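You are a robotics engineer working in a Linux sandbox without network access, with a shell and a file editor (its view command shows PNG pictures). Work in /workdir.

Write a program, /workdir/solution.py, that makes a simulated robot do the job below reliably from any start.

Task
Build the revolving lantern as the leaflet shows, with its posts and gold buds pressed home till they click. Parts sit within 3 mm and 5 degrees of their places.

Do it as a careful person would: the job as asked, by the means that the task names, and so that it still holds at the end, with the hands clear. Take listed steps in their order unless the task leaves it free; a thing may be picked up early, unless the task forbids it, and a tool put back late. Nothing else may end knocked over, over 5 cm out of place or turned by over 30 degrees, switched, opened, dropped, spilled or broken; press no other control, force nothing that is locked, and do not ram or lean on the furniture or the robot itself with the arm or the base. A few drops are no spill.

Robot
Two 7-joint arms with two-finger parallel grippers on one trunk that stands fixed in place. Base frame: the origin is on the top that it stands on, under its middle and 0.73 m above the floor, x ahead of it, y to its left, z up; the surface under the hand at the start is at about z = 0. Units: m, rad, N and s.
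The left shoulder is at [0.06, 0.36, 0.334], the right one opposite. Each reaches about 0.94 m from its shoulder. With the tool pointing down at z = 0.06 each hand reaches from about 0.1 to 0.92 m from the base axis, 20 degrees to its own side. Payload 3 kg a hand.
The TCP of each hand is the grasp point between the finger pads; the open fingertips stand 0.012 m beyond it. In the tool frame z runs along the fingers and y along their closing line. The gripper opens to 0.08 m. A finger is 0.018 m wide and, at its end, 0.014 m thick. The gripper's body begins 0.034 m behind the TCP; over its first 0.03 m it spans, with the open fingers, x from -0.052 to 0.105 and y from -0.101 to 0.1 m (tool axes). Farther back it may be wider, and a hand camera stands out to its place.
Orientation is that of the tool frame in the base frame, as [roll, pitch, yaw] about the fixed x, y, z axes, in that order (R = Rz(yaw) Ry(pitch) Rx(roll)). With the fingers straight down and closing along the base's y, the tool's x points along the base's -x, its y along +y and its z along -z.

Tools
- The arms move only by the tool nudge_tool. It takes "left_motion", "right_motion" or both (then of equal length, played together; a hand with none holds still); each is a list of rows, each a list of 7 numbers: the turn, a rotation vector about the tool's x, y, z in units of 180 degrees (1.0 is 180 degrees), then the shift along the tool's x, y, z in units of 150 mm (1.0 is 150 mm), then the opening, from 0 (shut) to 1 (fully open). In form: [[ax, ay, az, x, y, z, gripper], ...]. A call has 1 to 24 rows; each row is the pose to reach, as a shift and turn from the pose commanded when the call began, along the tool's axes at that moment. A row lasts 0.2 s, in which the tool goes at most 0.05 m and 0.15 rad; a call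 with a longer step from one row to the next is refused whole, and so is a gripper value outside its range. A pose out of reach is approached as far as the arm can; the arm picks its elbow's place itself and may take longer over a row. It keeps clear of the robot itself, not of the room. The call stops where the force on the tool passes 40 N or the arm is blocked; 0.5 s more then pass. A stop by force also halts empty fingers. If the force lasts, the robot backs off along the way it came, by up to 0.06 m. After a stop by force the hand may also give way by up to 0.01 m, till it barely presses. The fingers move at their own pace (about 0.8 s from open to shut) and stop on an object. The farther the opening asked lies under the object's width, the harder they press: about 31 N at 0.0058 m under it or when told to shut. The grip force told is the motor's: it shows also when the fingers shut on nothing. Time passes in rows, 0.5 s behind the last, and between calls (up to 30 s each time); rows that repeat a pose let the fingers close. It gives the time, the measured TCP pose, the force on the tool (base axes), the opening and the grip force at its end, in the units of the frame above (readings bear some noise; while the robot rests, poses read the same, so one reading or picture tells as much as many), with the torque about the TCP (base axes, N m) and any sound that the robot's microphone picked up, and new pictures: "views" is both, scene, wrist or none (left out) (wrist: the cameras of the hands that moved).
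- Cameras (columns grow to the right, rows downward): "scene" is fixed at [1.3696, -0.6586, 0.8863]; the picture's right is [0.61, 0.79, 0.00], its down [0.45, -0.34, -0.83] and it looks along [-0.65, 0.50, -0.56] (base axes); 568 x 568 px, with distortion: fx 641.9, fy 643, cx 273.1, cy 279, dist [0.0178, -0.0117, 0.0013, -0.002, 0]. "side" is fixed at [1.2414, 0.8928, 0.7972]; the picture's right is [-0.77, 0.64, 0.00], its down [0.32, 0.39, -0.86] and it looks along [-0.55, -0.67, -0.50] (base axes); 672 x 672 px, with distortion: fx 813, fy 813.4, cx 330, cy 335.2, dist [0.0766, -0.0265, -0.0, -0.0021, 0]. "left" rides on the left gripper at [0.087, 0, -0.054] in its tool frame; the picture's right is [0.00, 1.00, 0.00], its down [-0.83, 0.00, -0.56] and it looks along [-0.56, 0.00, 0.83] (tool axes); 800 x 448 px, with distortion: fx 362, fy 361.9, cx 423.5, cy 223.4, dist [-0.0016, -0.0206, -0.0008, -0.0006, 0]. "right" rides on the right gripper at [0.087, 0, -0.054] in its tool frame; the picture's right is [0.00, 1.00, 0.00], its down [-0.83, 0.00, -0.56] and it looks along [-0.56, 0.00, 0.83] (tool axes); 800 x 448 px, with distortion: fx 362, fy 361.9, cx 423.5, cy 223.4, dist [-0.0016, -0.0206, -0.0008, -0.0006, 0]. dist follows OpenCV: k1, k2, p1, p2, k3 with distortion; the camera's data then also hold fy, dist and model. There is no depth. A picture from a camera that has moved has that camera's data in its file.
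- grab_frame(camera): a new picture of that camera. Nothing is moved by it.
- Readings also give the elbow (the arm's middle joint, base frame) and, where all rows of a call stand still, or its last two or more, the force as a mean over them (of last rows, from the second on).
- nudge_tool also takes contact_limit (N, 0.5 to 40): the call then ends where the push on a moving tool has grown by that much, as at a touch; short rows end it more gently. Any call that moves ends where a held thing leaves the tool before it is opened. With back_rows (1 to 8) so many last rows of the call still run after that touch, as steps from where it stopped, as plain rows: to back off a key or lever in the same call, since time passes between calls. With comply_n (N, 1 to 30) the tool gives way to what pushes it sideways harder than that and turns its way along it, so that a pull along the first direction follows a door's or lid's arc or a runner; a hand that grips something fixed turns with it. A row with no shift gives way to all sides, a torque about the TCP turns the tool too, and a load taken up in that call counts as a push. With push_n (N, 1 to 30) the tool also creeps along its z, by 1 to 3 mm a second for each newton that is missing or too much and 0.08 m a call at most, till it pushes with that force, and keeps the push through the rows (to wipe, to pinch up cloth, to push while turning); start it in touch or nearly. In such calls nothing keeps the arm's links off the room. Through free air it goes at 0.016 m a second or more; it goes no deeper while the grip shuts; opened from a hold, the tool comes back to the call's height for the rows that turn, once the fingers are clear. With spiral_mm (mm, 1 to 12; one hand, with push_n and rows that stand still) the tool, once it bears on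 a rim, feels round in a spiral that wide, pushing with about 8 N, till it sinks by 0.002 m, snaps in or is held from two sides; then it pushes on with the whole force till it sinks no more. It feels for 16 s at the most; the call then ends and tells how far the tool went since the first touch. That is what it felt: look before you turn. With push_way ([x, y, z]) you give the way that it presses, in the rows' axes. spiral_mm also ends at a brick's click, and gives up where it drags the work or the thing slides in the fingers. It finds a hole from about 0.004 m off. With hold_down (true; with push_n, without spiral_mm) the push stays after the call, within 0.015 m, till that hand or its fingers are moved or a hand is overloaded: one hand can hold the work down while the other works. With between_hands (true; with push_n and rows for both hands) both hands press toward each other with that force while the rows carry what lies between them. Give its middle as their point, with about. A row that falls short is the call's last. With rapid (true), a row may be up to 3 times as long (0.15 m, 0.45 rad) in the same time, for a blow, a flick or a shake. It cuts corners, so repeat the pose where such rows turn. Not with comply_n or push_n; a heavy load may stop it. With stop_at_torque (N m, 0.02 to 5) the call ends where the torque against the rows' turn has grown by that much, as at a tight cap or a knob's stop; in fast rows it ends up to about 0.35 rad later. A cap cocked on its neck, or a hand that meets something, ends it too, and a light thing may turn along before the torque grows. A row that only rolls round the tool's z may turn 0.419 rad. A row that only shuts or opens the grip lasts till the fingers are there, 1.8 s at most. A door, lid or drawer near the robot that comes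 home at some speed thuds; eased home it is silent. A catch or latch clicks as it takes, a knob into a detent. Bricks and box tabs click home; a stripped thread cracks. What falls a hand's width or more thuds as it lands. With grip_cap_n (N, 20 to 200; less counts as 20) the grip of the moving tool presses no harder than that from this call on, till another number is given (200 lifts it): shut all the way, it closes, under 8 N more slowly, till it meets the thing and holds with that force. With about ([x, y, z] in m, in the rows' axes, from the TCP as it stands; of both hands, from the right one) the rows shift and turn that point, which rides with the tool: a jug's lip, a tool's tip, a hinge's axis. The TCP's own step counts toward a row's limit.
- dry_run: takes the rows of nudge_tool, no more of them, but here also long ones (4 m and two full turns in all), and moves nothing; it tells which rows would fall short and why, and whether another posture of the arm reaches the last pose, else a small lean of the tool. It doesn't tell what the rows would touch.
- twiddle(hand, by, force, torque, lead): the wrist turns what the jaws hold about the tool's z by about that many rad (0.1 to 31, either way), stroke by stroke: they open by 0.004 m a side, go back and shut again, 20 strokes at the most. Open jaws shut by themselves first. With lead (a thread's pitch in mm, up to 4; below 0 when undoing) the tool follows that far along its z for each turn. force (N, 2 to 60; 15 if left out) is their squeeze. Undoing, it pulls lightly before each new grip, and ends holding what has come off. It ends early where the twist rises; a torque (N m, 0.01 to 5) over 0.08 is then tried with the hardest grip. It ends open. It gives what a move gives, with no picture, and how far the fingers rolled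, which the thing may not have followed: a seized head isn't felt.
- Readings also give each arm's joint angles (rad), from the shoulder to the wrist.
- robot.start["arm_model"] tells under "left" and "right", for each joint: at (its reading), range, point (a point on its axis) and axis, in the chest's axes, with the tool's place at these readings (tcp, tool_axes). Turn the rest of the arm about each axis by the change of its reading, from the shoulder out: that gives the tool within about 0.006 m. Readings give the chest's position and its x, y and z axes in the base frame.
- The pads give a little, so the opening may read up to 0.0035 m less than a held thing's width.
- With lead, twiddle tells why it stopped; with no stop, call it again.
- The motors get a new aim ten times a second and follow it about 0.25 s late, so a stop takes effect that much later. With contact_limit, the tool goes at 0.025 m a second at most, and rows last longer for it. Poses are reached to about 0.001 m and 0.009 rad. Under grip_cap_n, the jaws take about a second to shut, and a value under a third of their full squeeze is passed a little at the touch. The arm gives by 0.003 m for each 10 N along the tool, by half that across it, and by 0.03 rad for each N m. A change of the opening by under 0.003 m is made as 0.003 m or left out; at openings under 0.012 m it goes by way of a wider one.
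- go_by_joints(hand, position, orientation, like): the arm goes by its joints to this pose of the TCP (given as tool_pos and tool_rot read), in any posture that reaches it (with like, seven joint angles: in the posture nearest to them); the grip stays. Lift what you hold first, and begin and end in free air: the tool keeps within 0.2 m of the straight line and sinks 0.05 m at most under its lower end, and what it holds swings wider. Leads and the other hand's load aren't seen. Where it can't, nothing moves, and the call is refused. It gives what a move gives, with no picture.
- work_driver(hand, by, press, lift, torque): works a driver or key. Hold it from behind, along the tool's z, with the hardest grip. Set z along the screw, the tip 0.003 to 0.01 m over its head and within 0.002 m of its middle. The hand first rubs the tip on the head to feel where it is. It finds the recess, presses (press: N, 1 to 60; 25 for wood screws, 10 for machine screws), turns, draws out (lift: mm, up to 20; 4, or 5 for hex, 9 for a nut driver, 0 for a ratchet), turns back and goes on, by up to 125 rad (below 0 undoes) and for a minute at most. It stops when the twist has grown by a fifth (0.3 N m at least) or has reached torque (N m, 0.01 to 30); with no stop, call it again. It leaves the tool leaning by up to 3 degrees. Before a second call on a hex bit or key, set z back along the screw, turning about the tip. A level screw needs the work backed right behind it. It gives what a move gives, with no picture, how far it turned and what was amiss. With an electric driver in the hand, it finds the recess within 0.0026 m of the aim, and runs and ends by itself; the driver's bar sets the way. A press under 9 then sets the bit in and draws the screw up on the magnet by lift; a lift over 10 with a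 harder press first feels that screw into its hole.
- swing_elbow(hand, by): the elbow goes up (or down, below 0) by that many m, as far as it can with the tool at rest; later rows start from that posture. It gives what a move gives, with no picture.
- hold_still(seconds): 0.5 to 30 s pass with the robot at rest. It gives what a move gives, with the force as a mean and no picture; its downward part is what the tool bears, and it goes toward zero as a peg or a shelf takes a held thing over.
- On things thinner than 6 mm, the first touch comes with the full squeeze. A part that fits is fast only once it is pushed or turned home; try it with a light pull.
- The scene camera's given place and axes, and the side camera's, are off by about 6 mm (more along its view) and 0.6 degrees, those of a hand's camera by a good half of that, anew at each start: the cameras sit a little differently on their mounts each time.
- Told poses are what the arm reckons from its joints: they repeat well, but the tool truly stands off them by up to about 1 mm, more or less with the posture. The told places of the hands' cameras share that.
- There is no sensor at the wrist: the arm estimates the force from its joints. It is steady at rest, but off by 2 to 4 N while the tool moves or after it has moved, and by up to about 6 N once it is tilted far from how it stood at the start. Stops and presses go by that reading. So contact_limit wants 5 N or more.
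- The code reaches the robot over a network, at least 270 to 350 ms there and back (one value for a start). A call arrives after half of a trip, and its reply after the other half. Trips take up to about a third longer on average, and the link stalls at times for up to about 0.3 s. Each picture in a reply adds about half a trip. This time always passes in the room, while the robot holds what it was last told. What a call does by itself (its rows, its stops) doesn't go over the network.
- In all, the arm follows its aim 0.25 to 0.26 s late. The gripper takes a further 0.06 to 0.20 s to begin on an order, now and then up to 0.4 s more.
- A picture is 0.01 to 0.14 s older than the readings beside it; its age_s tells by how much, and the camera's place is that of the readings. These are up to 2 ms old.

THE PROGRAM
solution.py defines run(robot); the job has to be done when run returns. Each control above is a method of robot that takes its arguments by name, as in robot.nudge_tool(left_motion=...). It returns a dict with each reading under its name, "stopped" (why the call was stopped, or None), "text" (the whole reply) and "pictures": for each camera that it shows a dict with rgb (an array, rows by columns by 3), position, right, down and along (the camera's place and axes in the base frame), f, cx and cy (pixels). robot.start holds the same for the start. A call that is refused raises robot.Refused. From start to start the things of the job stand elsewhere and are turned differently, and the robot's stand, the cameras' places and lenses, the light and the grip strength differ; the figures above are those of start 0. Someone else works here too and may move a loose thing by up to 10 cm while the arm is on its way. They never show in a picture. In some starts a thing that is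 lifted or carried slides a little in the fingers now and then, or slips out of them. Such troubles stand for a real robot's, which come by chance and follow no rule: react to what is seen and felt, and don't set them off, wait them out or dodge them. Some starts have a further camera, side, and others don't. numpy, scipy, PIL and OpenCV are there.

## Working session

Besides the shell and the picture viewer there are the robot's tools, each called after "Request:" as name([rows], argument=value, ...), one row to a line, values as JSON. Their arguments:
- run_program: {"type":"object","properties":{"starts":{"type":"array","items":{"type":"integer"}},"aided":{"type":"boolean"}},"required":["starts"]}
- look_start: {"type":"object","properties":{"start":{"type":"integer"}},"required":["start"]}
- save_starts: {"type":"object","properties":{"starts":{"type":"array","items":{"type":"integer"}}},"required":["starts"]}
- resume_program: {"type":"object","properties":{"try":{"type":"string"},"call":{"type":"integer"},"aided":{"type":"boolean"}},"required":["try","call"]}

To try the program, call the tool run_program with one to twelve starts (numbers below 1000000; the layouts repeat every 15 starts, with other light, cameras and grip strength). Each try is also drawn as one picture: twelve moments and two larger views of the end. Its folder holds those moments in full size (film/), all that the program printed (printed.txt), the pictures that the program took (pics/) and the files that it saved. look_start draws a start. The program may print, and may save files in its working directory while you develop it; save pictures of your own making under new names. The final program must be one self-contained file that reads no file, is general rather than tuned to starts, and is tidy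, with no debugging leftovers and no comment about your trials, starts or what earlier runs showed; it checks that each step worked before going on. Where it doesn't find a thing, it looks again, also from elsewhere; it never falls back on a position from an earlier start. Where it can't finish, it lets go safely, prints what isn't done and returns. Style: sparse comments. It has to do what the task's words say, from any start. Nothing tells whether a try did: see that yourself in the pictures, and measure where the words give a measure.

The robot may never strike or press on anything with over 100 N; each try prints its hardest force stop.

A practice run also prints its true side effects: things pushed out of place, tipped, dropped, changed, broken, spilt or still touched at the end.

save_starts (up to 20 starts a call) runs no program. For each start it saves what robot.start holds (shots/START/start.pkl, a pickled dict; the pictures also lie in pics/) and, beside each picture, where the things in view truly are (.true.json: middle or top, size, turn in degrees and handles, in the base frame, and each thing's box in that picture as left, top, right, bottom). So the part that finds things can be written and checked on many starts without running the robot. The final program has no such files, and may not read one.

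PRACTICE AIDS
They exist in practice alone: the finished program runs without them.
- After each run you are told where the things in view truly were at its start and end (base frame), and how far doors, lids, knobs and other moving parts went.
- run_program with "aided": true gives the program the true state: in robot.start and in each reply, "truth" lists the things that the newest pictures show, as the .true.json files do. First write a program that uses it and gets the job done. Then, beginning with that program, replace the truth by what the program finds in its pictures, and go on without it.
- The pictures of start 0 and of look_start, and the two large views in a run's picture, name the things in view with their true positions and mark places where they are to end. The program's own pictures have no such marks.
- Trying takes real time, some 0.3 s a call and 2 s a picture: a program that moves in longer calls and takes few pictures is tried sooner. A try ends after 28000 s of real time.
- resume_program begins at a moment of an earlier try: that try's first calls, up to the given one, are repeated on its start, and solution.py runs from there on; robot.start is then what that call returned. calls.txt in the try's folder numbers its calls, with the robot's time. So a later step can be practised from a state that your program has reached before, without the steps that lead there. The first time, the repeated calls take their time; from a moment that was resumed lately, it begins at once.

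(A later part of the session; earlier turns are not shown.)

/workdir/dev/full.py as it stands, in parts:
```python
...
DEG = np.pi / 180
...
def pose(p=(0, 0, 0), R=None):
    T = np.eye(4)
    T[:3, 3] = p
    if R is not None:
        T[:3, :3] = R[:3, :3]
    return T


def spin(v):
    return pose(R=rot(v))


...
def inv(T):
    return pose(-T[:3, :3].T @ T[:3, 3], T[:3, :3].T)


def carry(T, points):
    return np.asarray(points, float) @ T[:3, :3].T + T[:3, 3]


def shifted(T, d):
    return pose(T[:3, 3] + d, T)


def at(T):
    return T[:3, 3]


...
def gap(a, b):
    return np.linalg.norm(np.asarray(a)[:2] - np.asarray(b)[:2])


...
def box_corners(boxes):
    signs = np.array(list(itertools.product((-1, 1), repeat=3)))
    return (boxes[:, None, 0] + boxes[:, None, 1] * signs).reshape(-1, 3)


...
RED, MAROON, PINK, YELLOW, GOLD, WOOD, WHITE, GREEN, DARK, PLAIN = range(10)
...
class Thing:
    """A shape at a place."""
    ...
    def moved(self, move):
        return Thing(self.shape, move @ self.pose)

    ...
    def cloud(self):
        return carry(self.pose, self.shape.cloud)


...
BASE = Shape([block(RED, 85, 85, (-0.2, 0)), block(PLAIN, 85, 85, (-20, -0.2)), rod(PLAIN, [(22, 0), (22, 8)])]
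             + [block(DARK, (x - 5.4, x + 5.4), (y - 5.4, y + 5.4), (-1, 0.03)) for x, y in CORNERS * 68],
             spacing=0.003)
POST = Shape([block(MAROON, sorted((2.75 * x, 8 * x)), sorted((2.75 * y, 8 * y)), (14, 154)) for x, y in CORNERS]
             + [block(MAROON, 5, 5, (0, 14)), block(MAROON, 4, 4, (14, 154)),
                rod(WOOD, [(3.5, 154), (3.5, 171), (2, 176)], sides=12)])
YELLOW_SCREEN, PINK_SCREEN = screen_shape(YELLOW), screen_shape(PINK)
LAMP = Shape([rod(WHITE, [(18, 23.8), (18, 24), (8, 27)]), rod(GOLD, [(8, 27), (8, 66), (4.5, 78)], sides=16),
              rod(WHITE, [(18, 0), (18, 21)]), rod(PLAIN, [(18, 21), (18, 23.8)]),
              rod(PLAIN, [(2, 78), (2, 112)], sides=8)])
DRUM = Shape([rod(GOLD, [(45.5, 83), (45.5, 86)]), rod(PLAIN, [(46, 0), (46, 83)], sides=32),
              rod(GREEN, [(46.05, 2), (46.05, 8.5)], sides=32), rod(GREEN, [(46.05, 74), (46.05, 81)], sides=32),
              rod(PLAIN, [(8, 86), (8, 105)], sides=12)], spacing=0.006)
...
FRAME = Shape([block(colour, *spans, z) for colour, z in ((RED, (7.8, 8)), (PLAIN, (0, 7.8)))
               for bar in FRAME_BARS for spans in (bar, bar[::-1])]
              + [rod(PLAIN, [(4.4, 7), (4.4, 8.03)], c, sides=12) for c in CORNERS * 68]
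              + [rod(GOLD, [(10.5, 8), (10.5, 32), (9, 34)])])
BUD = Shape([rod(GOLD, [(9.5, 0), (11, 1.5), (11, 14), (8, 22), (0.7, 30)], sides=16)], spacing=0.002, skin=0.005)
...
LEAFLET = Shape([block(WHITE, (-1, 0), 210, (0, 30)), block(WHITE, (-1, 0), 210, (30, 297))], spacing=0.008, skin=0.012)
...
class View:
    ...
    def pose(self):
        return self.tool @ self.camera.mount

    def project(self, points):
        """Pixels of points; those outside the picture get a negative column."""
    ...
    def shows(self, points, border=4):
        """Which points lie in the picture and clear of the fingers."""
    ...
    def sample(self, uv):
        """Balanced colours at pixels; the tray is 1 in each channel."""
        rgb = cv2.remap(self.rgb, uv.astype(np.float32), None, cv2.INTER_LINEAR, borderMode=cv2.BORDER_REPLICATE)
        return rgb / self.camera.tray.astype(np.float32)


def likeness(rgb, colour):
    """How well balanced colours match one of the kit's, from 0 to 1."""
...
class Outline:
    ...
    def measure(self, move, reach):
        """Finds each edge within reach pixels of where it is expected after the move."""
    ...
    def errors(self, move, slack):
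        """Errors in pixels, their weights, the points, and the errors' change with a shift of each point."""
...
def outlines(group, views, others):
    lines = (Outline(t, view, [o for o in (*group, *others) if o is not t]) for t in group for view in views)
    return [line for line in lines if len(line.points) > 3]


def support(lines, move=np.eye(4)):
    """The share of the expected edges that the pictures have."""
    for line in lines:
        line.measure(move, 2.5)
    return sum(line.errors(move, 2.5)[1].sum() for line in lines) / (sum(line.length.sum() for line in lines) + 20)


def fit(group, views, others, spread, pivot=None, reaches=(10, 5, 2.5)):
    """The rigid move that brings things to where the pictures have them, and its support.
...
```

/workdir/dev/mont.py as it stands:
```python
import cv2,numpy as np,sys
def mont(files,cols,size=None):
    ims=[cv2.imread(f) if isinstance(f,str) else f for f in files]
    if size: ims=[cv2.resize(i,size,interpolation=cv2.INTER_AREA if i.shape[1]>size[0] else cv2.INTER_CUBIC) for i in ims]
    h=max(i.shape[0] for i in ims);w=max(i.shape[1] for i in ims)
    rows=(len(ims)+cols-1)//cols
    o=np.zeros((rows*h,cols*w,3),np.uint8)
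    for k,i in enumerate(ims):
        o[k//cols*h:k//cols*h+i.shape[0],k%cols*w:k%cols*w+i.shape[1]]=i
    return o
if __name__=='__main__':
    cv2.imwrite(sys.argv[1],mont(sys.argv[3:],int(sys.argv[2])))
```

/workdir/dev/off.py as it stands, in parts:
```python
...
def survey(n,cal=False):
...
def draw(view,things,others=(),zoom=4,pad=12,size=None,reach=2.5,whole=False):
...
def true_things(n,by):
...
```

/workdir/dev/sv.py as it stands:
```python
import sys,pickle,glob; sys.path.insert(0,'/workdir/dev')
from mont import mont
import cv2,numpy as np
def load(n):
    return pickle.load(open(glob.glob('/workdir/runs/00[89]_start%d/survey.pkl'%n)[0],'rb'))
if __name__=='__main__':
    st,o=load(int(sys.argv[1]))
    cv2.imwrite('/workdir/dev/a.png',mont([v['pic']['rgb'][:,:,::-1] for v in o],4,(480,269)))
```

```bash
cd /workdir && cat > dev/src/e_search.py <<'E'


# ---------------------------------------------------------------- searching

CELL = 0.004


def cover(view, things):
    """For each pixel, the height in cm of the tallest known thing that shows there; fingers count as 255."""
    patches = [(255, carry(view.tool, box_corners(b[None] + [[0], [0.002]]))) for b in view.fingers]
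    for thing in things:
        for solid in thing.shape.solids:
            corners = carry(thing.pose, solid.rings.reshape(-1, 3))
            patches.append((max(int(corners[:, 2].max() * 100) + 1, 0), corners))
    heights, seen = np.zeros(view.camera.size[::-1], np.uint8), view.pose
    for height, corners in sorted(patches, key=lambda patch: patch[0]):
        if ((corners - at(seen)) @ seen[:3, 2]).min() > 0.005:
            cv2.fillConvexPoly(heights, cv2.convexHull(view.project(corners).astype(np.int32)), height)
    return cv2.dilate(heights, np.ones((5, 5), np.uint8))


class Chart:
    """Maps of how much each place looks like a colour, over the views that have it clear of known things."""

    def __init__(self, views, known, low, high):
        self.views, self.covers, self.maps = views, [cover(view, known) for view in views], {}
        self.grid = np.stack(np.meshgrid(*[np.arange(a, b, CELL) for a, b in zip(low, high)], [0.0]), -1)[:, :, 0]

    def map(self, colour, z):
        """The sum of likenesses and the number of views at each place."""
        key = colour, round(z / CELL)
        if key not in self.maps:
            points = self.grid + Z * key[1] * CELL
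            total, count = self.maps[key] = np.zeros((2, *points.shape[:2]), np.float32)
            for view, heights in zip(self.views, self.covers):
                uv = view.project(points).astype(np.float32)
                clear = cv2.remap(heights, uv, None, cv2.INTER_NEAREST, borderValue=255) < max(z * 100, 0.5)
                total[clear] += likeness(view.sample(uv)[clear], colour)
                count += clear
        return self.maps[key]

    def match(self, solids, stance):
        """How well solids in this stance stand out from their surroundings at each place."""
        layers = {}
        for solid in solids:
            corners = carry(stance, solid.rings.reshape(-1, 3))
            low, high = corners[:, 2].min(), corners[:, 2].max()
            layers.setdefault((solid.colour, round(max((low + high) / 2, high - 0.012), 3)), []).append(corners[:, :2])
        scores = []
        for (colour, z), plans in layers.items():
            half = int(np.abs(np.concatenate(plans)).max() / CELL) + 5
            inside = np.zeros((2 * half + 1, 2 * half + 1), np.uint8)
            for plan in plans:
                cv2.fillConvexPoly(inside, cv2.convexHull(((plan / CELL + half) * 16).astype(np.int32)), 1, shift=4)
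            ring = cv2.dilate(inside, np.ones((7, 7), np.uint8)) - inside
            (inner, seen), (outer, seen_round) = (
                [cv2.filter2D(m, -1, mask / mask.sum()) for m in self.map(colour, z)] for mask in (inside, ring))
            scores.append(np.clip(inner / (seen + 0.3) - outer / (seen_round + 0.01), 0, 1))
        return np.prod(scores, 0) ** (1 / len(scores))

    def peaks(self, solids, stances, count):
        """The likeliest places, each as its stances with the best first."""
        scores = np.array([self.match(solids, stance) for stance in stances])
        best = scores.max(0)
        rows, columns = np.nonzero((best == ndimage.maximum_filter(best, 9)) & (best > 0.02))
        for k in np.argsort(-best[rows, columns])[:count]:
            around = tuple(slice(max(i - 3, 0), i + 4) for i in (rows[k], columns[k]))
            local = scores[(slice(None), *around)].reshape(len(stances), -1)
            places = self.grid[around].reshape(-1, 3)[local.argmax(1)]
            yield [shifted(stances[s], places[s]) for s in np.argsort(-local.max(1))]


def best_views(thing, views, count):
    """The views that show most of a thing, and largest."""
    points = thing.cloud[::len(thing.shape.cloud) // 20]
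    merit = np.array([view.shows(points).mean() / np.linalg.norm(at(view.pose) - thing.middle) for view in views])
    return [views[k] for k in np.argsort(-merit)[:count] if merit[k] > 0]


def identify(guesses, views, known, spread):
    """Fits each guess at one thing; gives the best of them and its support."""
    views, results = best_views(guesses[0], views, 10), []
    for guess in guesses:
        move, share = fit([guess], views, known, spread, reaches=(14, 7, 4, 2.5))
        results.append((share, guess.moved(move)))
    share, thing = max(results, key=lambda result: result[0])
    return thing, share


def resting(shape, z, tilts=(0,), turns=(0,)):
    """Poses of a shape that rests at height z with its middle over the origin; angles in degrees."""
    poses = [spin(Z * turn * DEG) @ spin(Y * tilt * DEG) for tilt in tilts for turn in turns]
    return [shifted(p, np.r_[-carry(p, shape.middle)[:2], z - carry(p, shape.cloud)[:, 2].min()]) for p in poses]
E
cat > dev/t10.py <<'E'
from off import *
R=range(0,360,45)
K={'base':(BASE,[0],resting(BASE,.02,turns=range(0,90,10)),1,(6,6,3,.5,.5,6)),
 'frame':(FRAME,range(6),resting(FRAME,.012,turns=range(0,90,10)),1,(6,6,5,3,3,6)),
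 'drum':(DRUM,[2,3],resting(DRUM,.012)+resting(DRUM,.004,[13],R)+resting(DRUM,.006,[90],R),4,(8,8,6,8,8,8)),
 'post':(POST,range(4),resting(POST,.014),1,(5,5,2,2,2,3)),
 'yellow screen':(YELLOW_SCREEN,[0],resting(YELLOW_SCREEN,.016),1,(5,5,3,3,1,3)),'pink screen':(PINK_SCREEN,[0],resting(PINK_SCREEN,.016),1,(5,5,3,3,1,3)),
 'lamp':(LAMP,[0,1],resting(LAMP,0.012)+resting(LAMP,0.0)+resting(LAMP,0.003,[95],range(0,360,20)),3,(6,6,6,8,8,8)),
 'bud':(BUD,[0],resting(BUD,.006)+resting(BUD,.006,[90],R),9,(6,6,8,15,15,15))}
ims=[]
for n in map(int,sys.argv[1:]):
    st,cams,V,by=survey(n,True); T=true_things(n,by); known=[]; s='%d'%n; t0=time.time(); tray=[t for t in T if t.name=='tray']
    for k,(S,m,stn,tries,spread) in K.items():
        ch=Chart(V,known,(0.22,by-0.62),(0.72,by+0.6)); tr=[t for t in T if t.name==k]
        s+=' | '+k[:5]
        for P in ch.peaks([S.solids[i] for i in m],stn,len(tr)+2):
            u,sc=identify([Thing(S,p) for p in P[:tries]],V,known+tray,spread)
            t=min(tr,key=lambda t:gap(u.middle,t.middle)); d=np.linalg.norm(u.middle-t.middle)*1e3; a=np.arccos(np.clip(u.pose[:3,2]@t.pose[:3,2],-1,1))/DEG
            s+=' %.2f(%d,%d°)'%(sc,d,a) if d<15 else ' %.2fX'%sc
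            if d<15 and k=='bud' and (d>3 or a>12): ims+=[draw(v,[x],size=150) for x in (u,t) for v in best_views(u,V,3)]
        known+=tr
        if k=='post' : known+=[t for t in T if t.name=='rack']
    print(s,round(time.time()-t0,1))
cv2.imwrite('a.png',mont(ims,12))
E
cd dev && time python3 t10.py 0 1 2 3 4 5 6 7 8 9 10 11 12 13 14
```

```text
0 | base 0.83(0,0°) 0.38X 0.22X | frame 0.73(0,0°) 0.34X 0.31X | drum 0.13X 0.64(1,0°) 0.07X | post 0.04X 0.55(1,0°) 0.42(0,0°) 0.46(1,0°) 0.05X 0.45(1,0°) | yello 0.40(0,2°) 0.53(0,1°) 0.08X 0.13X | pink  0.66(0,2°) 0.68(0,2°) 0.03X 0.04X | lamp 0.39(0,0°) 0.18X 0.12X | bud 0.83(0,177°) 0.81(0,1°) 0.84(0,178°) 0.63(0,1°) 0.53X 0.22X 9.5
1 | base 0.91(0,0°) 0.47X 0.05X | frame 0.69(0,0°) 0.26X 0.23X | drum 0.06X 0.06X 0.07X | post 0.02X 0.46(1,0°) 0.04X 0.57(1,0°) 0.02X 0.53(1,0°) | yello 0.64(0,2°) 0.46(1,2°) 0.06X 0.12X | pink  0.76(0,1°) 0.71(1,2°) 0.14X 0.06X | lamp 0.47(0,0°) 0.16X 0.12X | bud 0.76(0,179°) 0.85(0,2°) 0.73(0,1°) 0.83(0,1°) 0.31X 0.24X 9.7
2 | base 0.88(1,0°) 0.45X 0.04X | frame 0.77(1,0°) 0.31X 0.33X | drum 0.66(2,0°) 0.07X 0.09X | post 0.03X 0.01X 0.49(1,0°) 0.04X 0.59(1,0°) 0.55(0,0°) | yello 0.42(0,2°) 0.59(0,2°) 0.06X 0.18X | pink  0.77(0,2°) 0.76(0,1°) 0.05X 0.13X | lamp 0.43(0,0°) 0.14X 0.15X | bud 0.83(1,178°) 0.74(1,172°) 0.80(1,2°) 0.78(1,1°) 0.59X 0.28X 10.7
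3 | base 0.86(0,0°) 0.41X 0.07X | frame 0.66(0,0°) 0.25X 0.28X | drum 0.06X 0.06X 0.06X | post 0.50(1,0°) 0.43(1,0°) 0.51(1,0°) 0.01X 0.42(1,0°) 0.01X | yello 0.42(0,2°) 0.62(1,2°) 0.10X 0.14X | pink  0.69(0,1°) 0.11X 0.69(1,2°) 0.06X | lamp 0.18X 0.41(8,10°) 0.20X | bud 0.70(0,0°) 0.73(0,177°) 0.68(1,1°) 0.59(0,0°) 0.53X 0.24X 10.3
4 | base 0.86(1,0°) 0.41X 0.12X | frame 0.69(1,0°) 0.27X 0.31X | drum 0.64(1,0°) 0.07X 0.07X | post 0.01X 0.55(1,0°) 0.02X 0.48(1,0°) 0.03X 0.42(1,0°) | yello 0.41(0,2°) 0.59(0,1°) 0.16X 0.06X | pink  0.70(1,2°) 0.69(0,1°) 0.16X 0.31X | lamp 0.14X 0.75(4,11°) 0.20X | bud 0.84(1,175°) 0.82(1,177°) 0.67(1,172°) 0.56(1,2°) 0.53X 0.24X 9.6
5 | base 0.93(0,0°) 0.52X 0.06X | frame 0.74(0,0°) 0.26X 0.33X | drum 0.68(1,0°) 0.07X 0.08X | post 0.48(1,0°) 0.03X 0.03X 0.56(1,0°) 0.56(1,0°) 0.49(1,0°) | yello 0.64(0,2°) 0.46(0,2°) 0.03X 0.03X | pink  0.74(0,1°) 0.73(0,2°) 0.12X 0.05X | lamp 0.51(0,1°) 0.20X 0.13X | bud 0.79(0,1°) 0.66(0,1°) 0.59(0,18°) 0.71(0,5°) 0.30X 0.24X 9.0
6 | base 0.90(0,0°) 0.39X 0.23X | frame 0.61(0,0°) 0.34X 0.24X | drum 0.06X 0.07X 0.07X | post 0.03X 0.53(2,0°) 0.03X 0.58(2,0°) 0.42(1,0°) 0.45(1,0°) | yello 0.43(1,1°) 0.62(1,2°) 0.14X 0.03X | pink  0.77(1,1°) 0.73(0,2°) 0.05X 0.07X | lamp 0.48(1,0°) 0.20X 0.13X | bud 0.83(0,3°) 0.76(0,86°) 0.81(0,2°) 0.66(0,178°) 0.23X 0.24X 9.7
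7 | base 0.90(0,0°) 0.34X 0.03X | frame 0.77(0,0°) 0.32X 0.32X | drum 0.06X 0.06X 0.60X | post 0.05X 0.07X 0.58(1,0°) 0.02X 0.01X 0.01X | yello 0.44(0,2°) 0.59(0,1°) 0.10X 0.06X | pink  0.76(0,1°) 0.75(0,2°) 0.06X 0.02X | lamp 0.48(1,0°) 0.18X 0.11X | bud 0.89(0,0°) 0.80(0,178°) 0.76(0,1°) 0.59X 0.22X 0.21X 8.9
8 | base 0.86(0,0°) 0.41X 0.02X | frame 0.76(1,0°) 0.25X 0.33X | drum 0.16X 0.76(2,0°) 0.09X | post 0.06X 0.50(2,0°) 0.42(1,0°) 0.57(1,0°) 0.01X 0.01X | yello 0.43(0,2°) 0.59(0,2°) 0.16X 0.07X | pink  0.70(0,2°) 0.69(0,2°) 0.06X 0.02X | lamp 0.49(1,0°) 0.21X 0.13X | bud 0.83(0,179°) 0.77(1,0°) 0.73(1,178°) 0.67(1,4°) 0.53X 0.29X 9.4
9 | base 0.88(0,0°) 0.38X 0.18X | frame 0.62(0,0°) 0.29X 0.20X | drum 0.07X 0.28X 0.64(1,0°) | post 0.51(0,0°) 0.03X 0.46(1,0°) 0.03X 0.39(0,0°) 0.01X | yello 0.42(1,1°) 0.60(0,2°) 0.52(2,3°) 0.52(2,3°) | pink  0.69(1,1°) 0.74(0,2°) 0.07X 0.07X | lamp 0.41(1,0°) 0.18X 0.16X | bud 0.65(1,0°) 0.78(1,178°) 0.64(1,12°) 0.70(1,152°) 0.27X 0.23X 9.8
10 | base 0.90(0,0°) 0.42X 0.19X | frame 0.75(1,0°) 0.32X 0.26X | drum 0.07X 0.06X 0.07X | post 0.58(0,0°) 0.57(1,0°) 0.04X 0.48(1,0°) 0.47(0,0°) 0.01X | yello 0.65(0,2°) 0.44(0,2°) 0.08X 0.07X | pink  0.73(0,1°) 0.17X 0.72(0,2°) 0.06X | lamp 0.52(1,1°) 0.20X 0.13X | bud 0.87(1,0°) 0.86(1,178°) 0.81(1,177°) 0.71(1,23°) 0.27X 0.25X 9.7
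11 | base 0.89(0,0°) 0.44X 0.05X | frame 0.66(1,0°) 0.30X 0.26X | drum 0.06X 0.07X 0.06X | post 0.03X 0.47(0,0°) 0.03X 0.03X 0.54(1,0°) 0.58(1,0°) | yello 0.45(0,1°) 0.64(0,2°) 0.12X 0.04X | pink  0.72(0,2°) 0.72(0,2°) 0.10X 0.05X | lamp 0.43(1,1°) 0.16X 0.17X | bud 0.68(1,177°) 0.84(1,177°) 0.67(2,2°) 0.62(2,4°) 0.24X 0.54X 9.8
12 | base 0.86(0,0°) 0.38X 0.19X | frame 0.71(0,0°) 0.32X 0.26X | drum 0.06X 0.63(1,0°) 0.06X | post 0.46(0,0°) 0.05X 0.53(1,0°) 0.03X 0.44(1,0°) 0.56(2,0°) | yello 0.45(0,1°) 0.65(1,2°) 0.05X 0.04X | pink  0.72(0,2°) 0.72(1,2°) 0.05X 0.08X | lamp 0.45(1,0°) 0.16X 0.13X | bud 0.72(1,4°) 0.71(0,0°) 0.74(1,2°) 0.62(1,1°) 0.55X 0.27X 9.8
13 | base 0.81(0,0°) 0.51X 0.32X | frame 0.58(1,0°) 0.27X 0.24X | drum 0.06X 0.07X 0.07X | post 0.49(1,0°) 0.03X 0.03X 0.57(1,0°) 0.55(1,0°) 0.02X | yello 0.63(0,2°) 0.46(0,1°) 0.03X 0.08X | pink  0.73(0,2°) 0.11X 0.69(1,2°) 0.05X | lamp 0.49(1,0°) 0.18X 0.20X | bud 0.71(1,5°) 0.68(1,3°) 0.54(2,168°) 0.71(1,20°) 0.31X 0.29X 10.1
14 | base 0.90(0,0°) 0.36X 0.12X | frame 0.84(1,0°) 0.37X 0.26X | drum 0.07X 0.06X 0.06X | post 0.19X 0.02X 0.04X 0.50(0,0°) 0.43(1,0°) 0.01X | yello 0.41(1,2°) 0.60(1,1°) 0.57(1,0°) 0.02X | pink  0.75(1,2°) 0.75(0,1°) 0.06X 0.02X | lamp 0.44(0,0°) 0.22X 0.14X | bud 0.64(1,2°) 0.70(1,179°) 0.78(0,8°) 0.69(1,174°) 0.22X 0.60X 10.0
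real	2m27.213s
user	2m26.568s
sys	0m0.281s
```

View /workdir/dev/a.png

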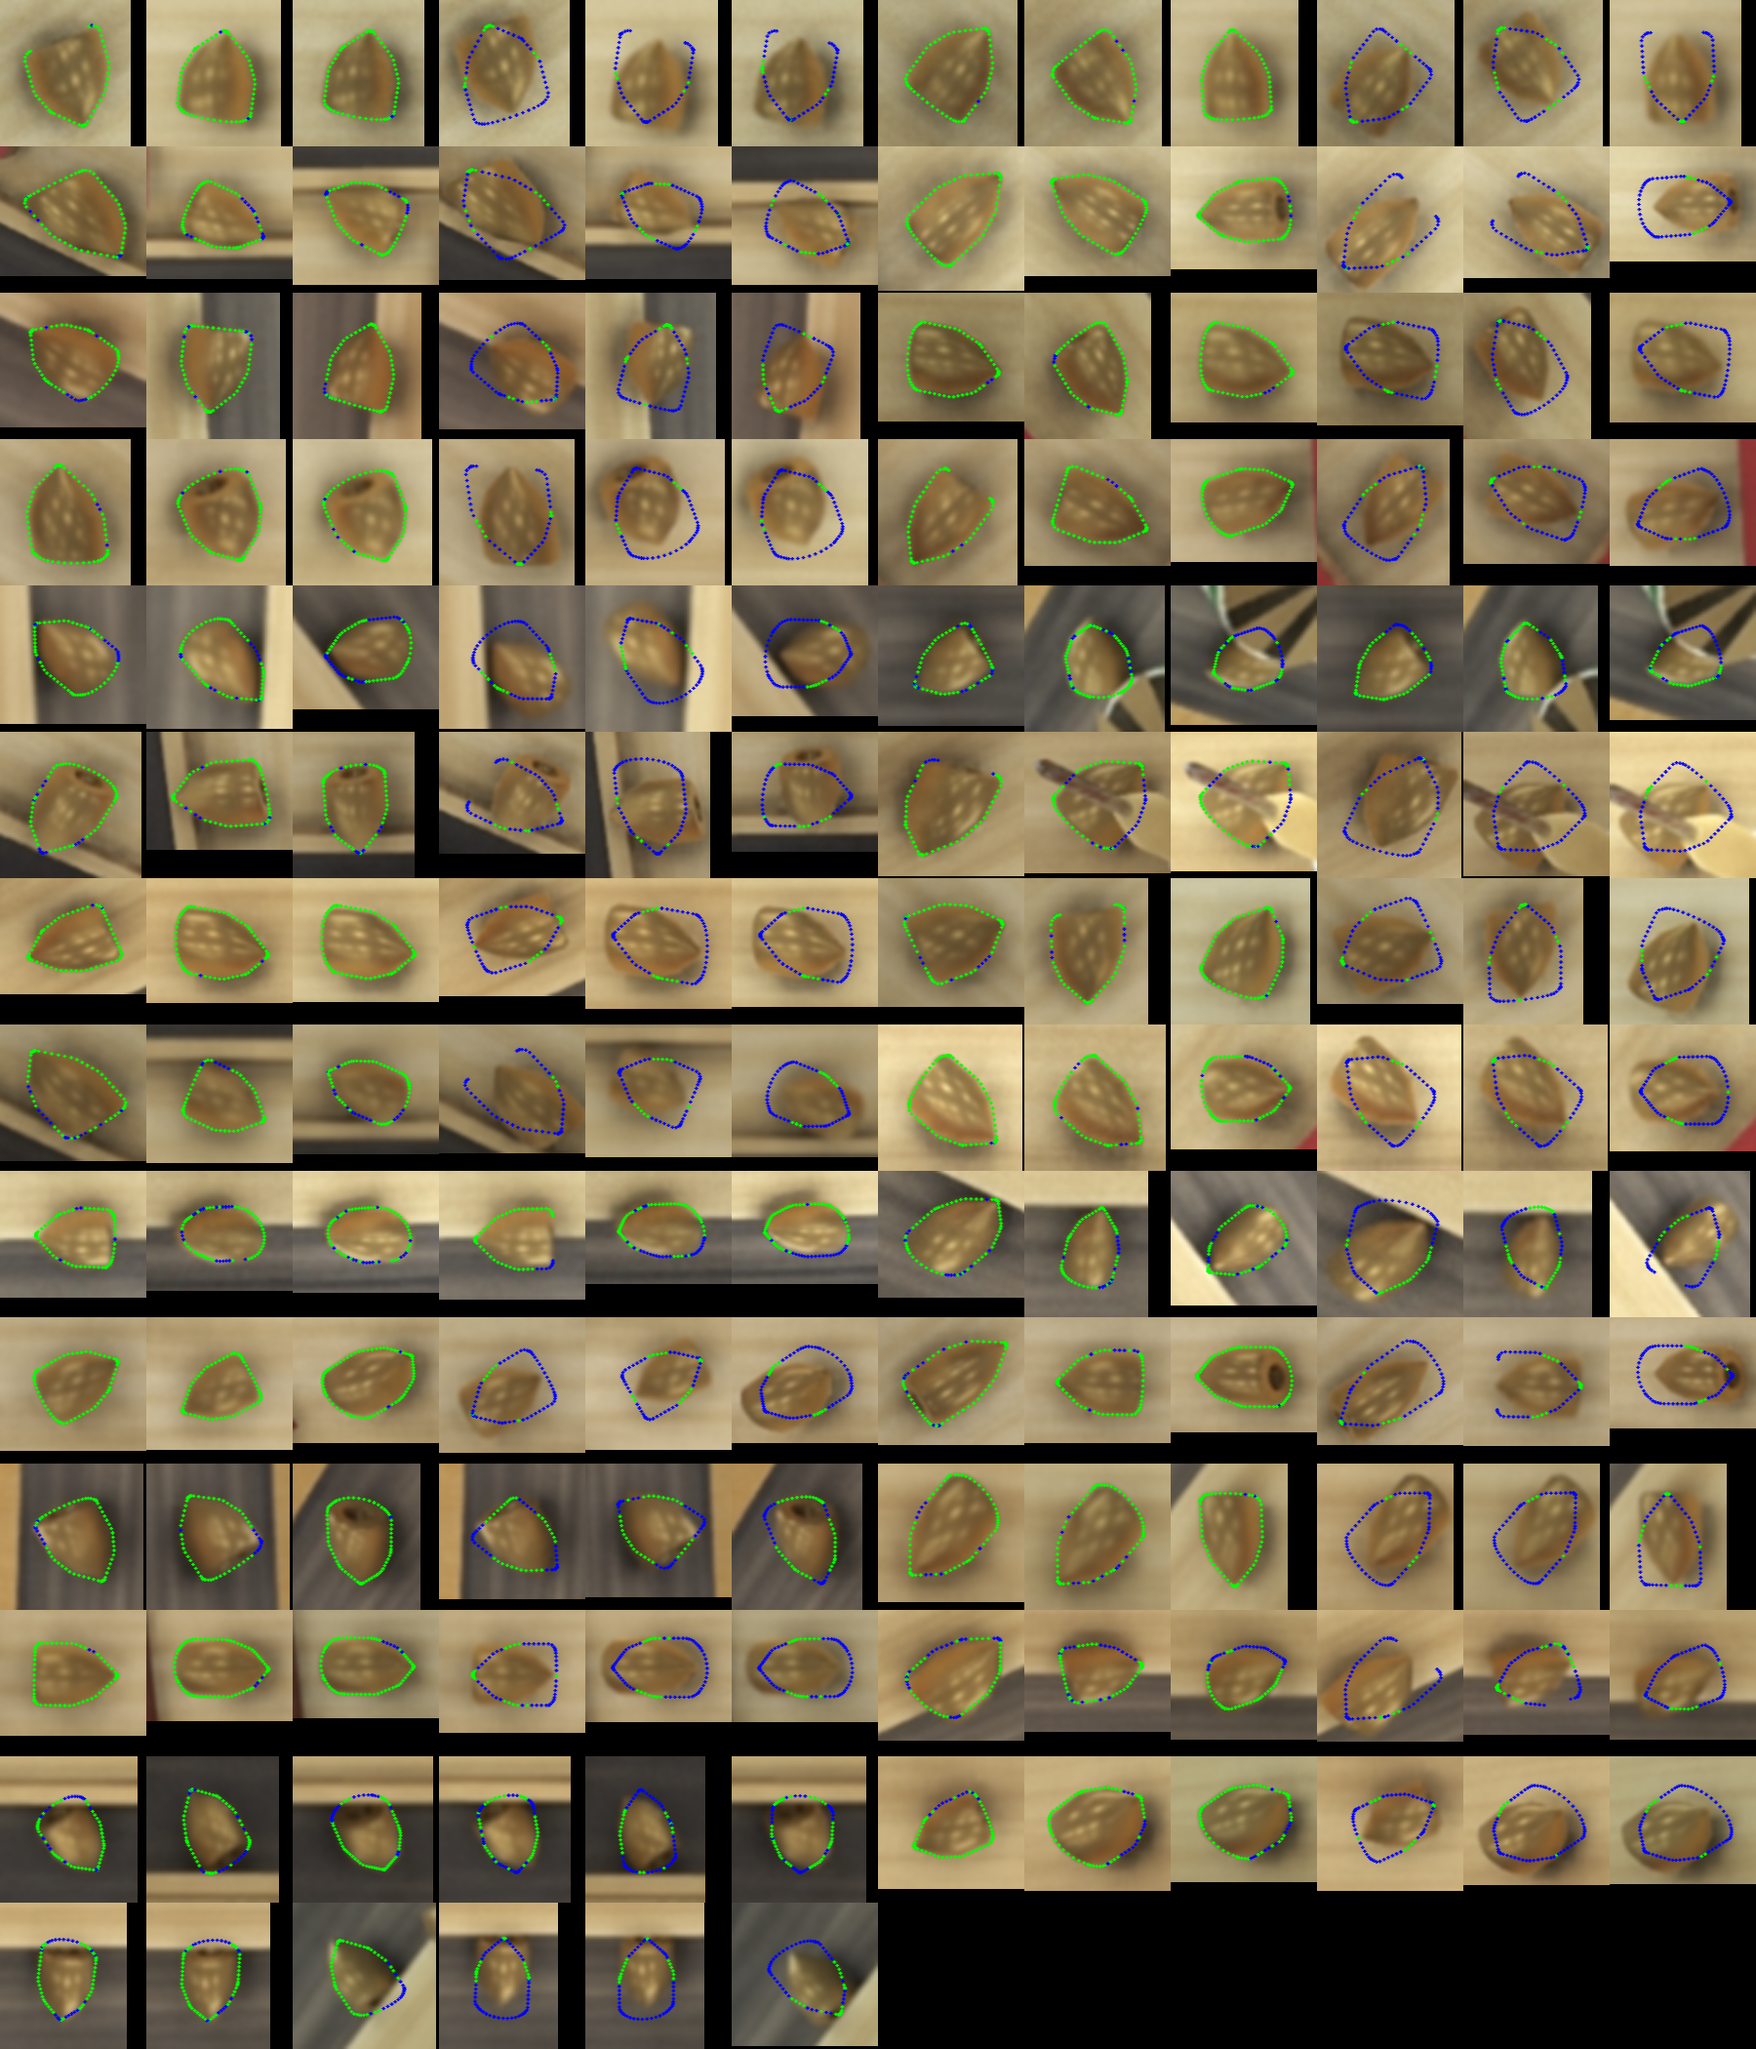

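```bash
cd /workdir && cd dev && cat > t11.py <<'E'
from off import *
R=range(0,360,45)
ims=[]
for n in (0,1,7,14):
    st,cams,V,by=survey(n,True); T=true_things(n,by)
    def show(known,keys):
        ch=Chart(V,[t for t in T if t.name in known],(0.22,by-0.62),(0.72,by+0.6))
        row=[]
        for c,z in keys:
            a,b=ch.map(c,z); im=cv2.applyColorMap((np.clip(a/(b+.3),0,1)**.7*255).astype(np.uint8).T,cv2.COLORMAP_VIRIDIS); im[b.T==0]=(0,0,120)
            row.append(cv2.resize(im,None,fx=1.2,fy=1.2))
        return row
    ims+=show(('base','frame'),[(GREEN,.088),(GOLD,.096)])+show(('base','frame','drum'),[(MAROON,.156)])+show(('base','frame','drum','post','rack','yellow screen','pink screen','lamp'),[(GOLD,.016),(WHITE,.016)])
cv2.imwrite('a.png',mont(ims,5))
E
python3 t11.py
```

```text
(no output)
```

View /workdir/dev/a.png

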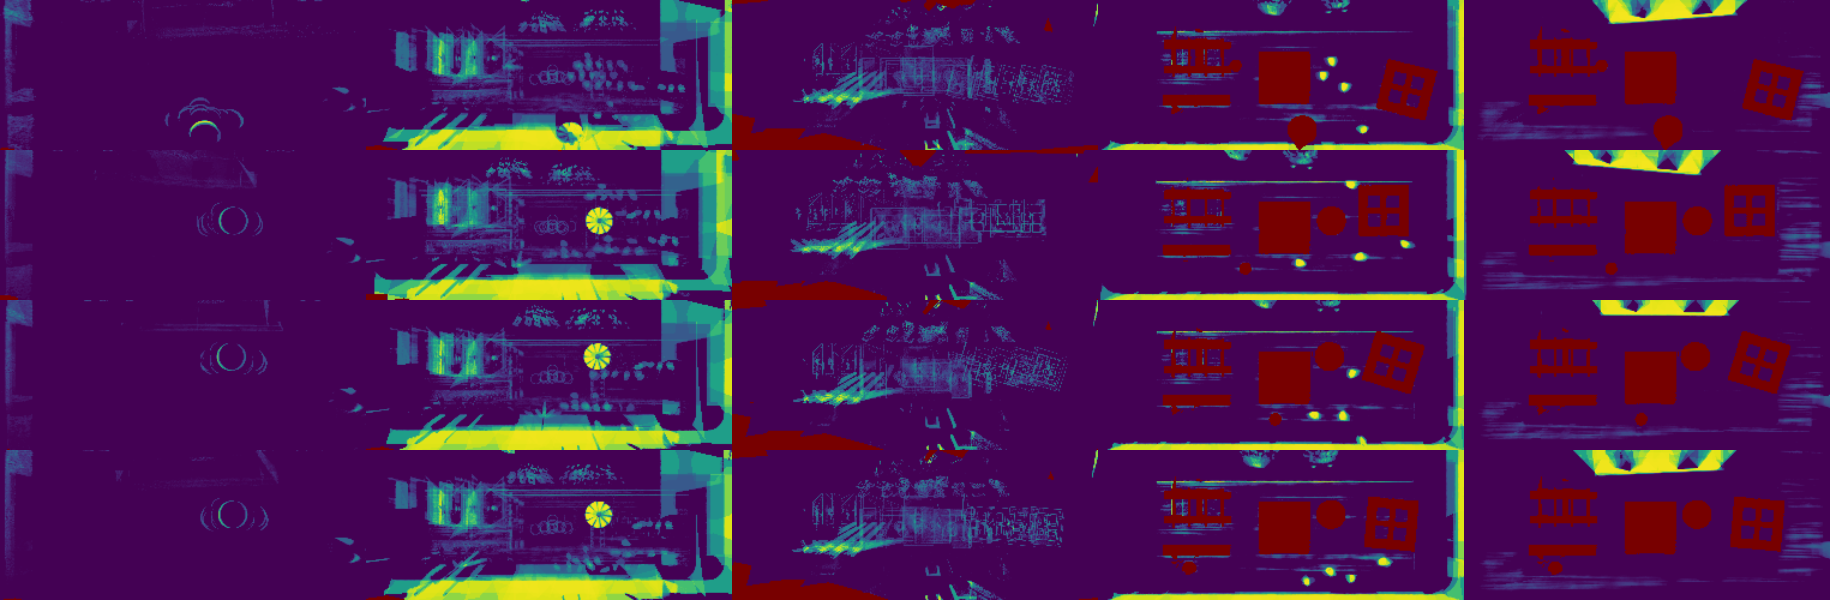

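```bash
cd /workdir && python3 - <<'E'
s=open('dev/src/e_search.py').read()
s=s.replace('''            ring = cv2.dilate(inside, np.ones((7, 7), np.uint8)) - inside
''','''            if colour == GREEN:
                inside -= cv2.erode(inside, np.ones((3, 3), np.uint8))
            ring = cv2.dilate(inside, np.ones((7, 7), np.uint8)) - inside
''')
s=s.replace('''            layers.setdefault((solid.colour, round(max((low + high) / 2, high - 0.012), 3)), []).append(corners[:, :2])
''','''            top = max((low + high) / 2, high - 0.012)
            for z in np.arange(top, low - 1e-6, -0.05) if solid.colour == MAROON else [top]:
                layers.setdefault((solid.colour, round(z, 3)), []).append(corners[:, :2])
''')
open('dev/src/e_search.py','w').write(s)
s=open('dev/t10.py').read()
s=s.replace("DRUM,[2,3]","DRUM,[3]").replace("a=np.arccos(np.clip(u.pose[:3,2]@t.pose[:3,2],-1,1))/DEG","a=np.arccos(np.clip(abs(u.pose[:3,2]@t.pose[:3,2]),-1,1))/DEG")
s=s.replace("s+=' %.2f(%d,%d°)'%(sc,d,a) if d<15 else ' %.2fX'%sc","s+=' %d'%(sc*100) if d<3 and a<6 else ' %d(%d,%d°)'%(sc*100,d,a) if d<15 else ' X' if sc<.3 else ' %dX%s'%(sc*100,np.round((u.middle-[.475,by,0])*1e3).astype(int))")
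s=s.replace("if d<15 and k=='bud' and (d>3 or a>12): ims+=[draw(v,[x],size=150) for x in (u,t) for v in best_views(u,V,3)]","if d>15 and k=='bud' and sc>.4: ims+=[draw(v,[u],size=150) for v in best_views(u,V,4)]")
s=s.replace("len(tr)+2)","len(tr)+1+(k=='bud'))")
open('dev/t10.py','w').write(s)
E
cd dev && (python3 t10.py 8 9 10 11 12 13 14 > /tmp/o2 & python3 t10.py 0 1 2 3 4 5 6 7; wait; cat /tmp/o2)
```

```text
0 | base 83 37X[ 42 409  10] | frame 73 33X[101 392  28] | drum 64 X | post 54 46 45 42 X | yello 40 52 X | pink  66 68 X | lamp 39 X | bud 82 81 84 63 52X[-207  -36   36] X 8.9
1 | base 91 47X[-58 333  11] | frame 69 X | drum 59 X | post 57 54 47 46 X | yello 64 46 X | pink  75 70 X | lamp 47 X | bud 75 85 72 82 30X[ 236 -469   15] X 8.7
2 | base 88 45X[-48 295  10] | frame 77 30X[-54 354  28] | drum 68 X | post 59 50 54 44 28(8,4°) | yello 42 59 X | pink  76 75 X | lamp 43 X | bud 82 73(1,7°) 80 78 58X[-216  -50   36] X 9.9
3 | base 86 40X[-58 333  10] | frame 66 X | drum 57 X | post 51 49 42 42 X | yello 41 62 X | pink  69 X 69 | lamp X 41(8,10°) | bud 70 72 68 58 53X[-212  -97   40] X 9.7
4 | base 85 40X[-57 333  11] | frame 69 X | drum 65 X | post 54 50 47 42 29(8,5°) | yello 41 59 X | pink  70 69 X | lamp X 74(4,11°) | bud 83 81 66(1,7°) 56 52X[-214  -87   35] X 9.6
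5 | base 92 52X[-58 333  11] | frame 73 X | drum 69 X | post 54 56 48 47 X | yello 63 46 X | pink  73 72 X | lamp 50 X | bud 78 66 59(0,18°) 71 30X[ 234 -473   18] X 8.4
6 | base 89 38X[-53 364   9] | frame 61 34X[-42 422  29] | drum 70 X | post 57 53 45 42 X | yello 42 62 X | pink  76 73 X | lamp 47 X | bud 82 76(0,86°) 81 66 X X 8.9
7 | base 89 34X[-51 362  11] | frame 76 31X[-30 420  28] | drum 63 X | post 58 50 49 44 30(9,5°) | yello 44 59 X | pink  76 75 X | lamp 48 X | bud 89 79 76 59X[-231  -64   33] X X 8.6
8 | base 86 41X[-42 368   9] | frame 76 X | drum 76 76 | post 56 50 49 43 X | yello 42 59 X | pink  69 68 X | lamp 48 X | bud 83 76 72 67 53X[-215   -7   37] X 9.5
9 | base 88 38X[-58 332  11] | frame 61 X | drum 64 X | post 51 46 39 36 X | yello 41 59 52 | pink  69 74 X | lamp 40 X | bud 64 78 64(1,12°) 70(1,27°) X X 8.4
10 | base 90 41X[-13 418  10] | frame 75 31X[ 36 451  28] | drum 65 X | post 58 56 47 47 X | yello 64 43 X | pink  72 X 72 | lamp 51 X | bud 86 86 80 70(1,23°) X X 10.2
11 | base 89 44X[-58 333  10] | frame 65 30X[  6 330  27] | drum 60 X | post 57 54 46 46 X | yello 44 63 X | pink  72 72 X | lamp 42 X | bud 67 84 67 61 X 53X[-207 -123   34] 9.3
12 | base 85 38X[-16 379  10] | frame 71 31X[ 41 393  28] | drum 62 X | post 56 53 44 45 X | yello 45 64 X | pink  72 71 X | lamp 45 X | bud 72 70 74 61 55X[-219 -124   33] X 9.1
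13 | base 81 51X[128 344   9] | frame 58 X | drum 58 X | post 57 55 48 45 X | yello 62 45 X | pink  73 X 69 | lamp 49 X | bud 70 67 53(2,11°) 71(1,20°) 31X[ 235 -474   16] X 8.8
14 | base 89 36X[-13 354  15] | frame 83 37X[ 51 350  28] | drum 63 X | post 56 49 50 42 X | yello 41 60 57 | pink  75 74 X | lamp 43 X | bud 64 70 77(0,8°) 68 X 59X[-198  -84   41] 9.5
```

```bash
cd /workdir/dev && cat > t12.py <<'E'
from off import *
ims=[]
for n in range(15):
    st,cams,V,by=survey(n,True); T=true_things(n,by)
    ch=Chart(V,T,(0.16,by-0.5),(0.5,by+0.5))
    stn=[spin(Z*a*DEG)@spin(Y*-30*DEG) for a in range(-24,25,3)]
    P=next(ch.peaks(LEAFLET.solids[:1],stn,1))
    g=Thing(LEAFLET,P[0]); M,s=fit([g],V,T,(20,30,3,1,8,8),g.pose,(30,16,8,4,2.5)); u=g.moved(M)
    e=Rotation.from_matrix(u.pose[:3,:3]).as_euler('xyz',degrees=True)
    res=[]
    for l in outlines([u],V,T):
        l.measure(np.eye(4),6); er,w,p,pull=l.errors(np.eye(4),6); q=carry(inv(u.pose),p); res.append(np.c_[q,er/np.linalg.norm(pull,axis=1),w,l.length])
    res=np.concatenate(res); f=lambda m:(round(np.average(res[m,3],weights=res[m,4]+1e-9)*1e3,1),round(res[m,4].sum()/res[m,5].sum(),2)) if m.any() else None
    print(n,(at(g.pose)-[0,by,0])*1e3,(at(u.pose)-[0,by,0])*1e3,e,round(s,2),f(res[:,2]<.001),f(res[:,1]>.209),f(res[:,1]<-.209),f(res[:,2]>.296))
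    if n in(0,3): ims+=[draw(V[k],[u],T,zoom=.6,whole=True) for k in (5,8,9,18)]
st,cams,V,by=survey(3,True); T=true_things(3,by)
l=[t for t in T if t.name=='lamp'][0]; u,s=identify([l],V,[],(6,6,6,8,8,8)); print(u.pose,s)
ims+=[draw(v,[u],size=268) for v in best_views(u,V,4)]
cv2.imwrite('a.png',mont(ims,4))
E
python3 t12.py
```

```text
0 [280.  76.   0.] [276.78  72.79   4.76] [  0.08 -29.43   4.49] 0.76 (np.float64(-0.1), np.float64(0.9)) (np.float64(-1.0), np.float64(0.68)) (np.float64(-0.6), np.float64(0.59)) None
1 [280. -52.   0.] [277.21 -45.29   3.98] [  0.01 -29.25  -5.22] 0.85 (np.float64(-0.0), np.float64(0.96)) (np.float64(-0.3), np.float64(0.66)) (np.float64(-0.2), np.float64(0.8)) None
2 [276.  64.   0.] [270.62  65.96   3.66] [ -0.05 -29.5    4.96] 0.84 (np.float64(0.0), np.float64(0.99)) (np.float64(-0.9), np.float64(0.61)) (np.float64(-0.5), np.float64(0.63)) None
3 [288.   4.   0.] [285.39   8.32   3.68] [  0.08 -30.01  -3.24] 0.83 (np.float64(-0.0), np.float64(0.94)) (np.float64(-0.7), np.float64(0.77)) (np.float64(-0.5), np.float64(0.73)) None
4 [276.  28.   0.] [272.64  21.42   3.26] [ -0.01 -29.06   3.12] 0.84 (np.float64(-0.0), np.float64(0.98)) (np.float64(-1.0), np.float64(0.5)) (np.float64(-0.4), np.float64(0.86)) None
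5 [280. -24.   0.] [274.27 -22.51   4.28] [  0.02 -29.14   1.04] 0.88 (np.float64(-0.0), np.float64(0.99)) (np.float64(-0.6), np.float64(0.73)) (np.float64(-0.5), np.float64(0.71)) None
6 [ 264. -204.    0.] [ 257.47 -225.17    1.14] [  1.28 -47.43  -6.51] 0.53 (np.float64(0.1), np.float64(0.89)) (np.float64(1.8), np.float64(0.05)) (np.float64(0.3), np.float64(0.03)) None
7 [268.  44.   0.] [262.49  44.88   3.52] [  0.01 -29.26  -0.18] 0.9 (np.float64(0.0), np.float64(0.99)) (np.float64(-0.2), np.float64(0.61)) (np.float64(-0.2), np.float64(0.81)) None
8 [280. 112.   0.] [277.32 108.69   4.78] [ -0.13 -29.44   3.68] 0.85 (np.float64(0.0), np.float64(0.94)) (np.float64(-0.2), np.float64(0.97)) (np.float64(-0.2), np.float64(0.7)) None
9 [288. -76.   0.] [286.35 -72.27   4.23] [ -0.16 -28.79   1.53] 0.82 (np.float64(0.0), np.float64(0.96)) (np.float64(-0.3), np.float64(0.81)) (np.float64(-0.7), np.float64(0.74)) None
10 [264. -12.   0.] [257.56  -7.61   4.6 ] [  0.04 -29.2    0.37] 0.87 (np.float64(0.0), np.float64(0.99)) (np.float64(-0.7), np.float64(0.76)) (np.float64(-0.5), np.float64(0.64)) None
11 [284. -12.   0.] [279.3  -13.75   4.26] [ -0.   -29.16   3.46] 0.85 (np.float64(-0.0), np.float64(0.97)) (np.float64(-0.8), np.float64(0.79)) (np.float64(-0.3), np.float64(0.65)) None
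12 [276. -12.   0.] [270.3  -15.6    3.12] [ -0.04 -29.06   2.08] 0.86 (np.float64(0.0), np.float64(0.99)) (np.float64(-0.9), np.float64(0.75)) (np.float64(-0.4), np.float64(0.69)) None
13 [268. -28.   0.] [263.99 -27.85   3.73] [ -0.16 -29.47  -0.83] 0.88 (np.float64(0.0), np.float64(0.99)) (np.float64(-0.4), np.float64(0.71)) (np.float64(-0.7), np.float64(0.81)) None
14 [292.  28.   0.] [288.21  23.14   3.76] [ -0.02 -29.51   2.69] 0.83 (np.float64(-0.0), np.float64(0.91)) (np.float64(-0.3), np.float64(0.56)) (np.float64(-0.3), np.float64(0.9)) None
[[ 0.08  1.   -0.05  0.41]
 [ 0.01 -0.05 -1.   -0.41]
 [-1.    0.08 -0.01  0.02]
 [ 0.    0.    0.    1.  ]] 0.2950408529041145
```

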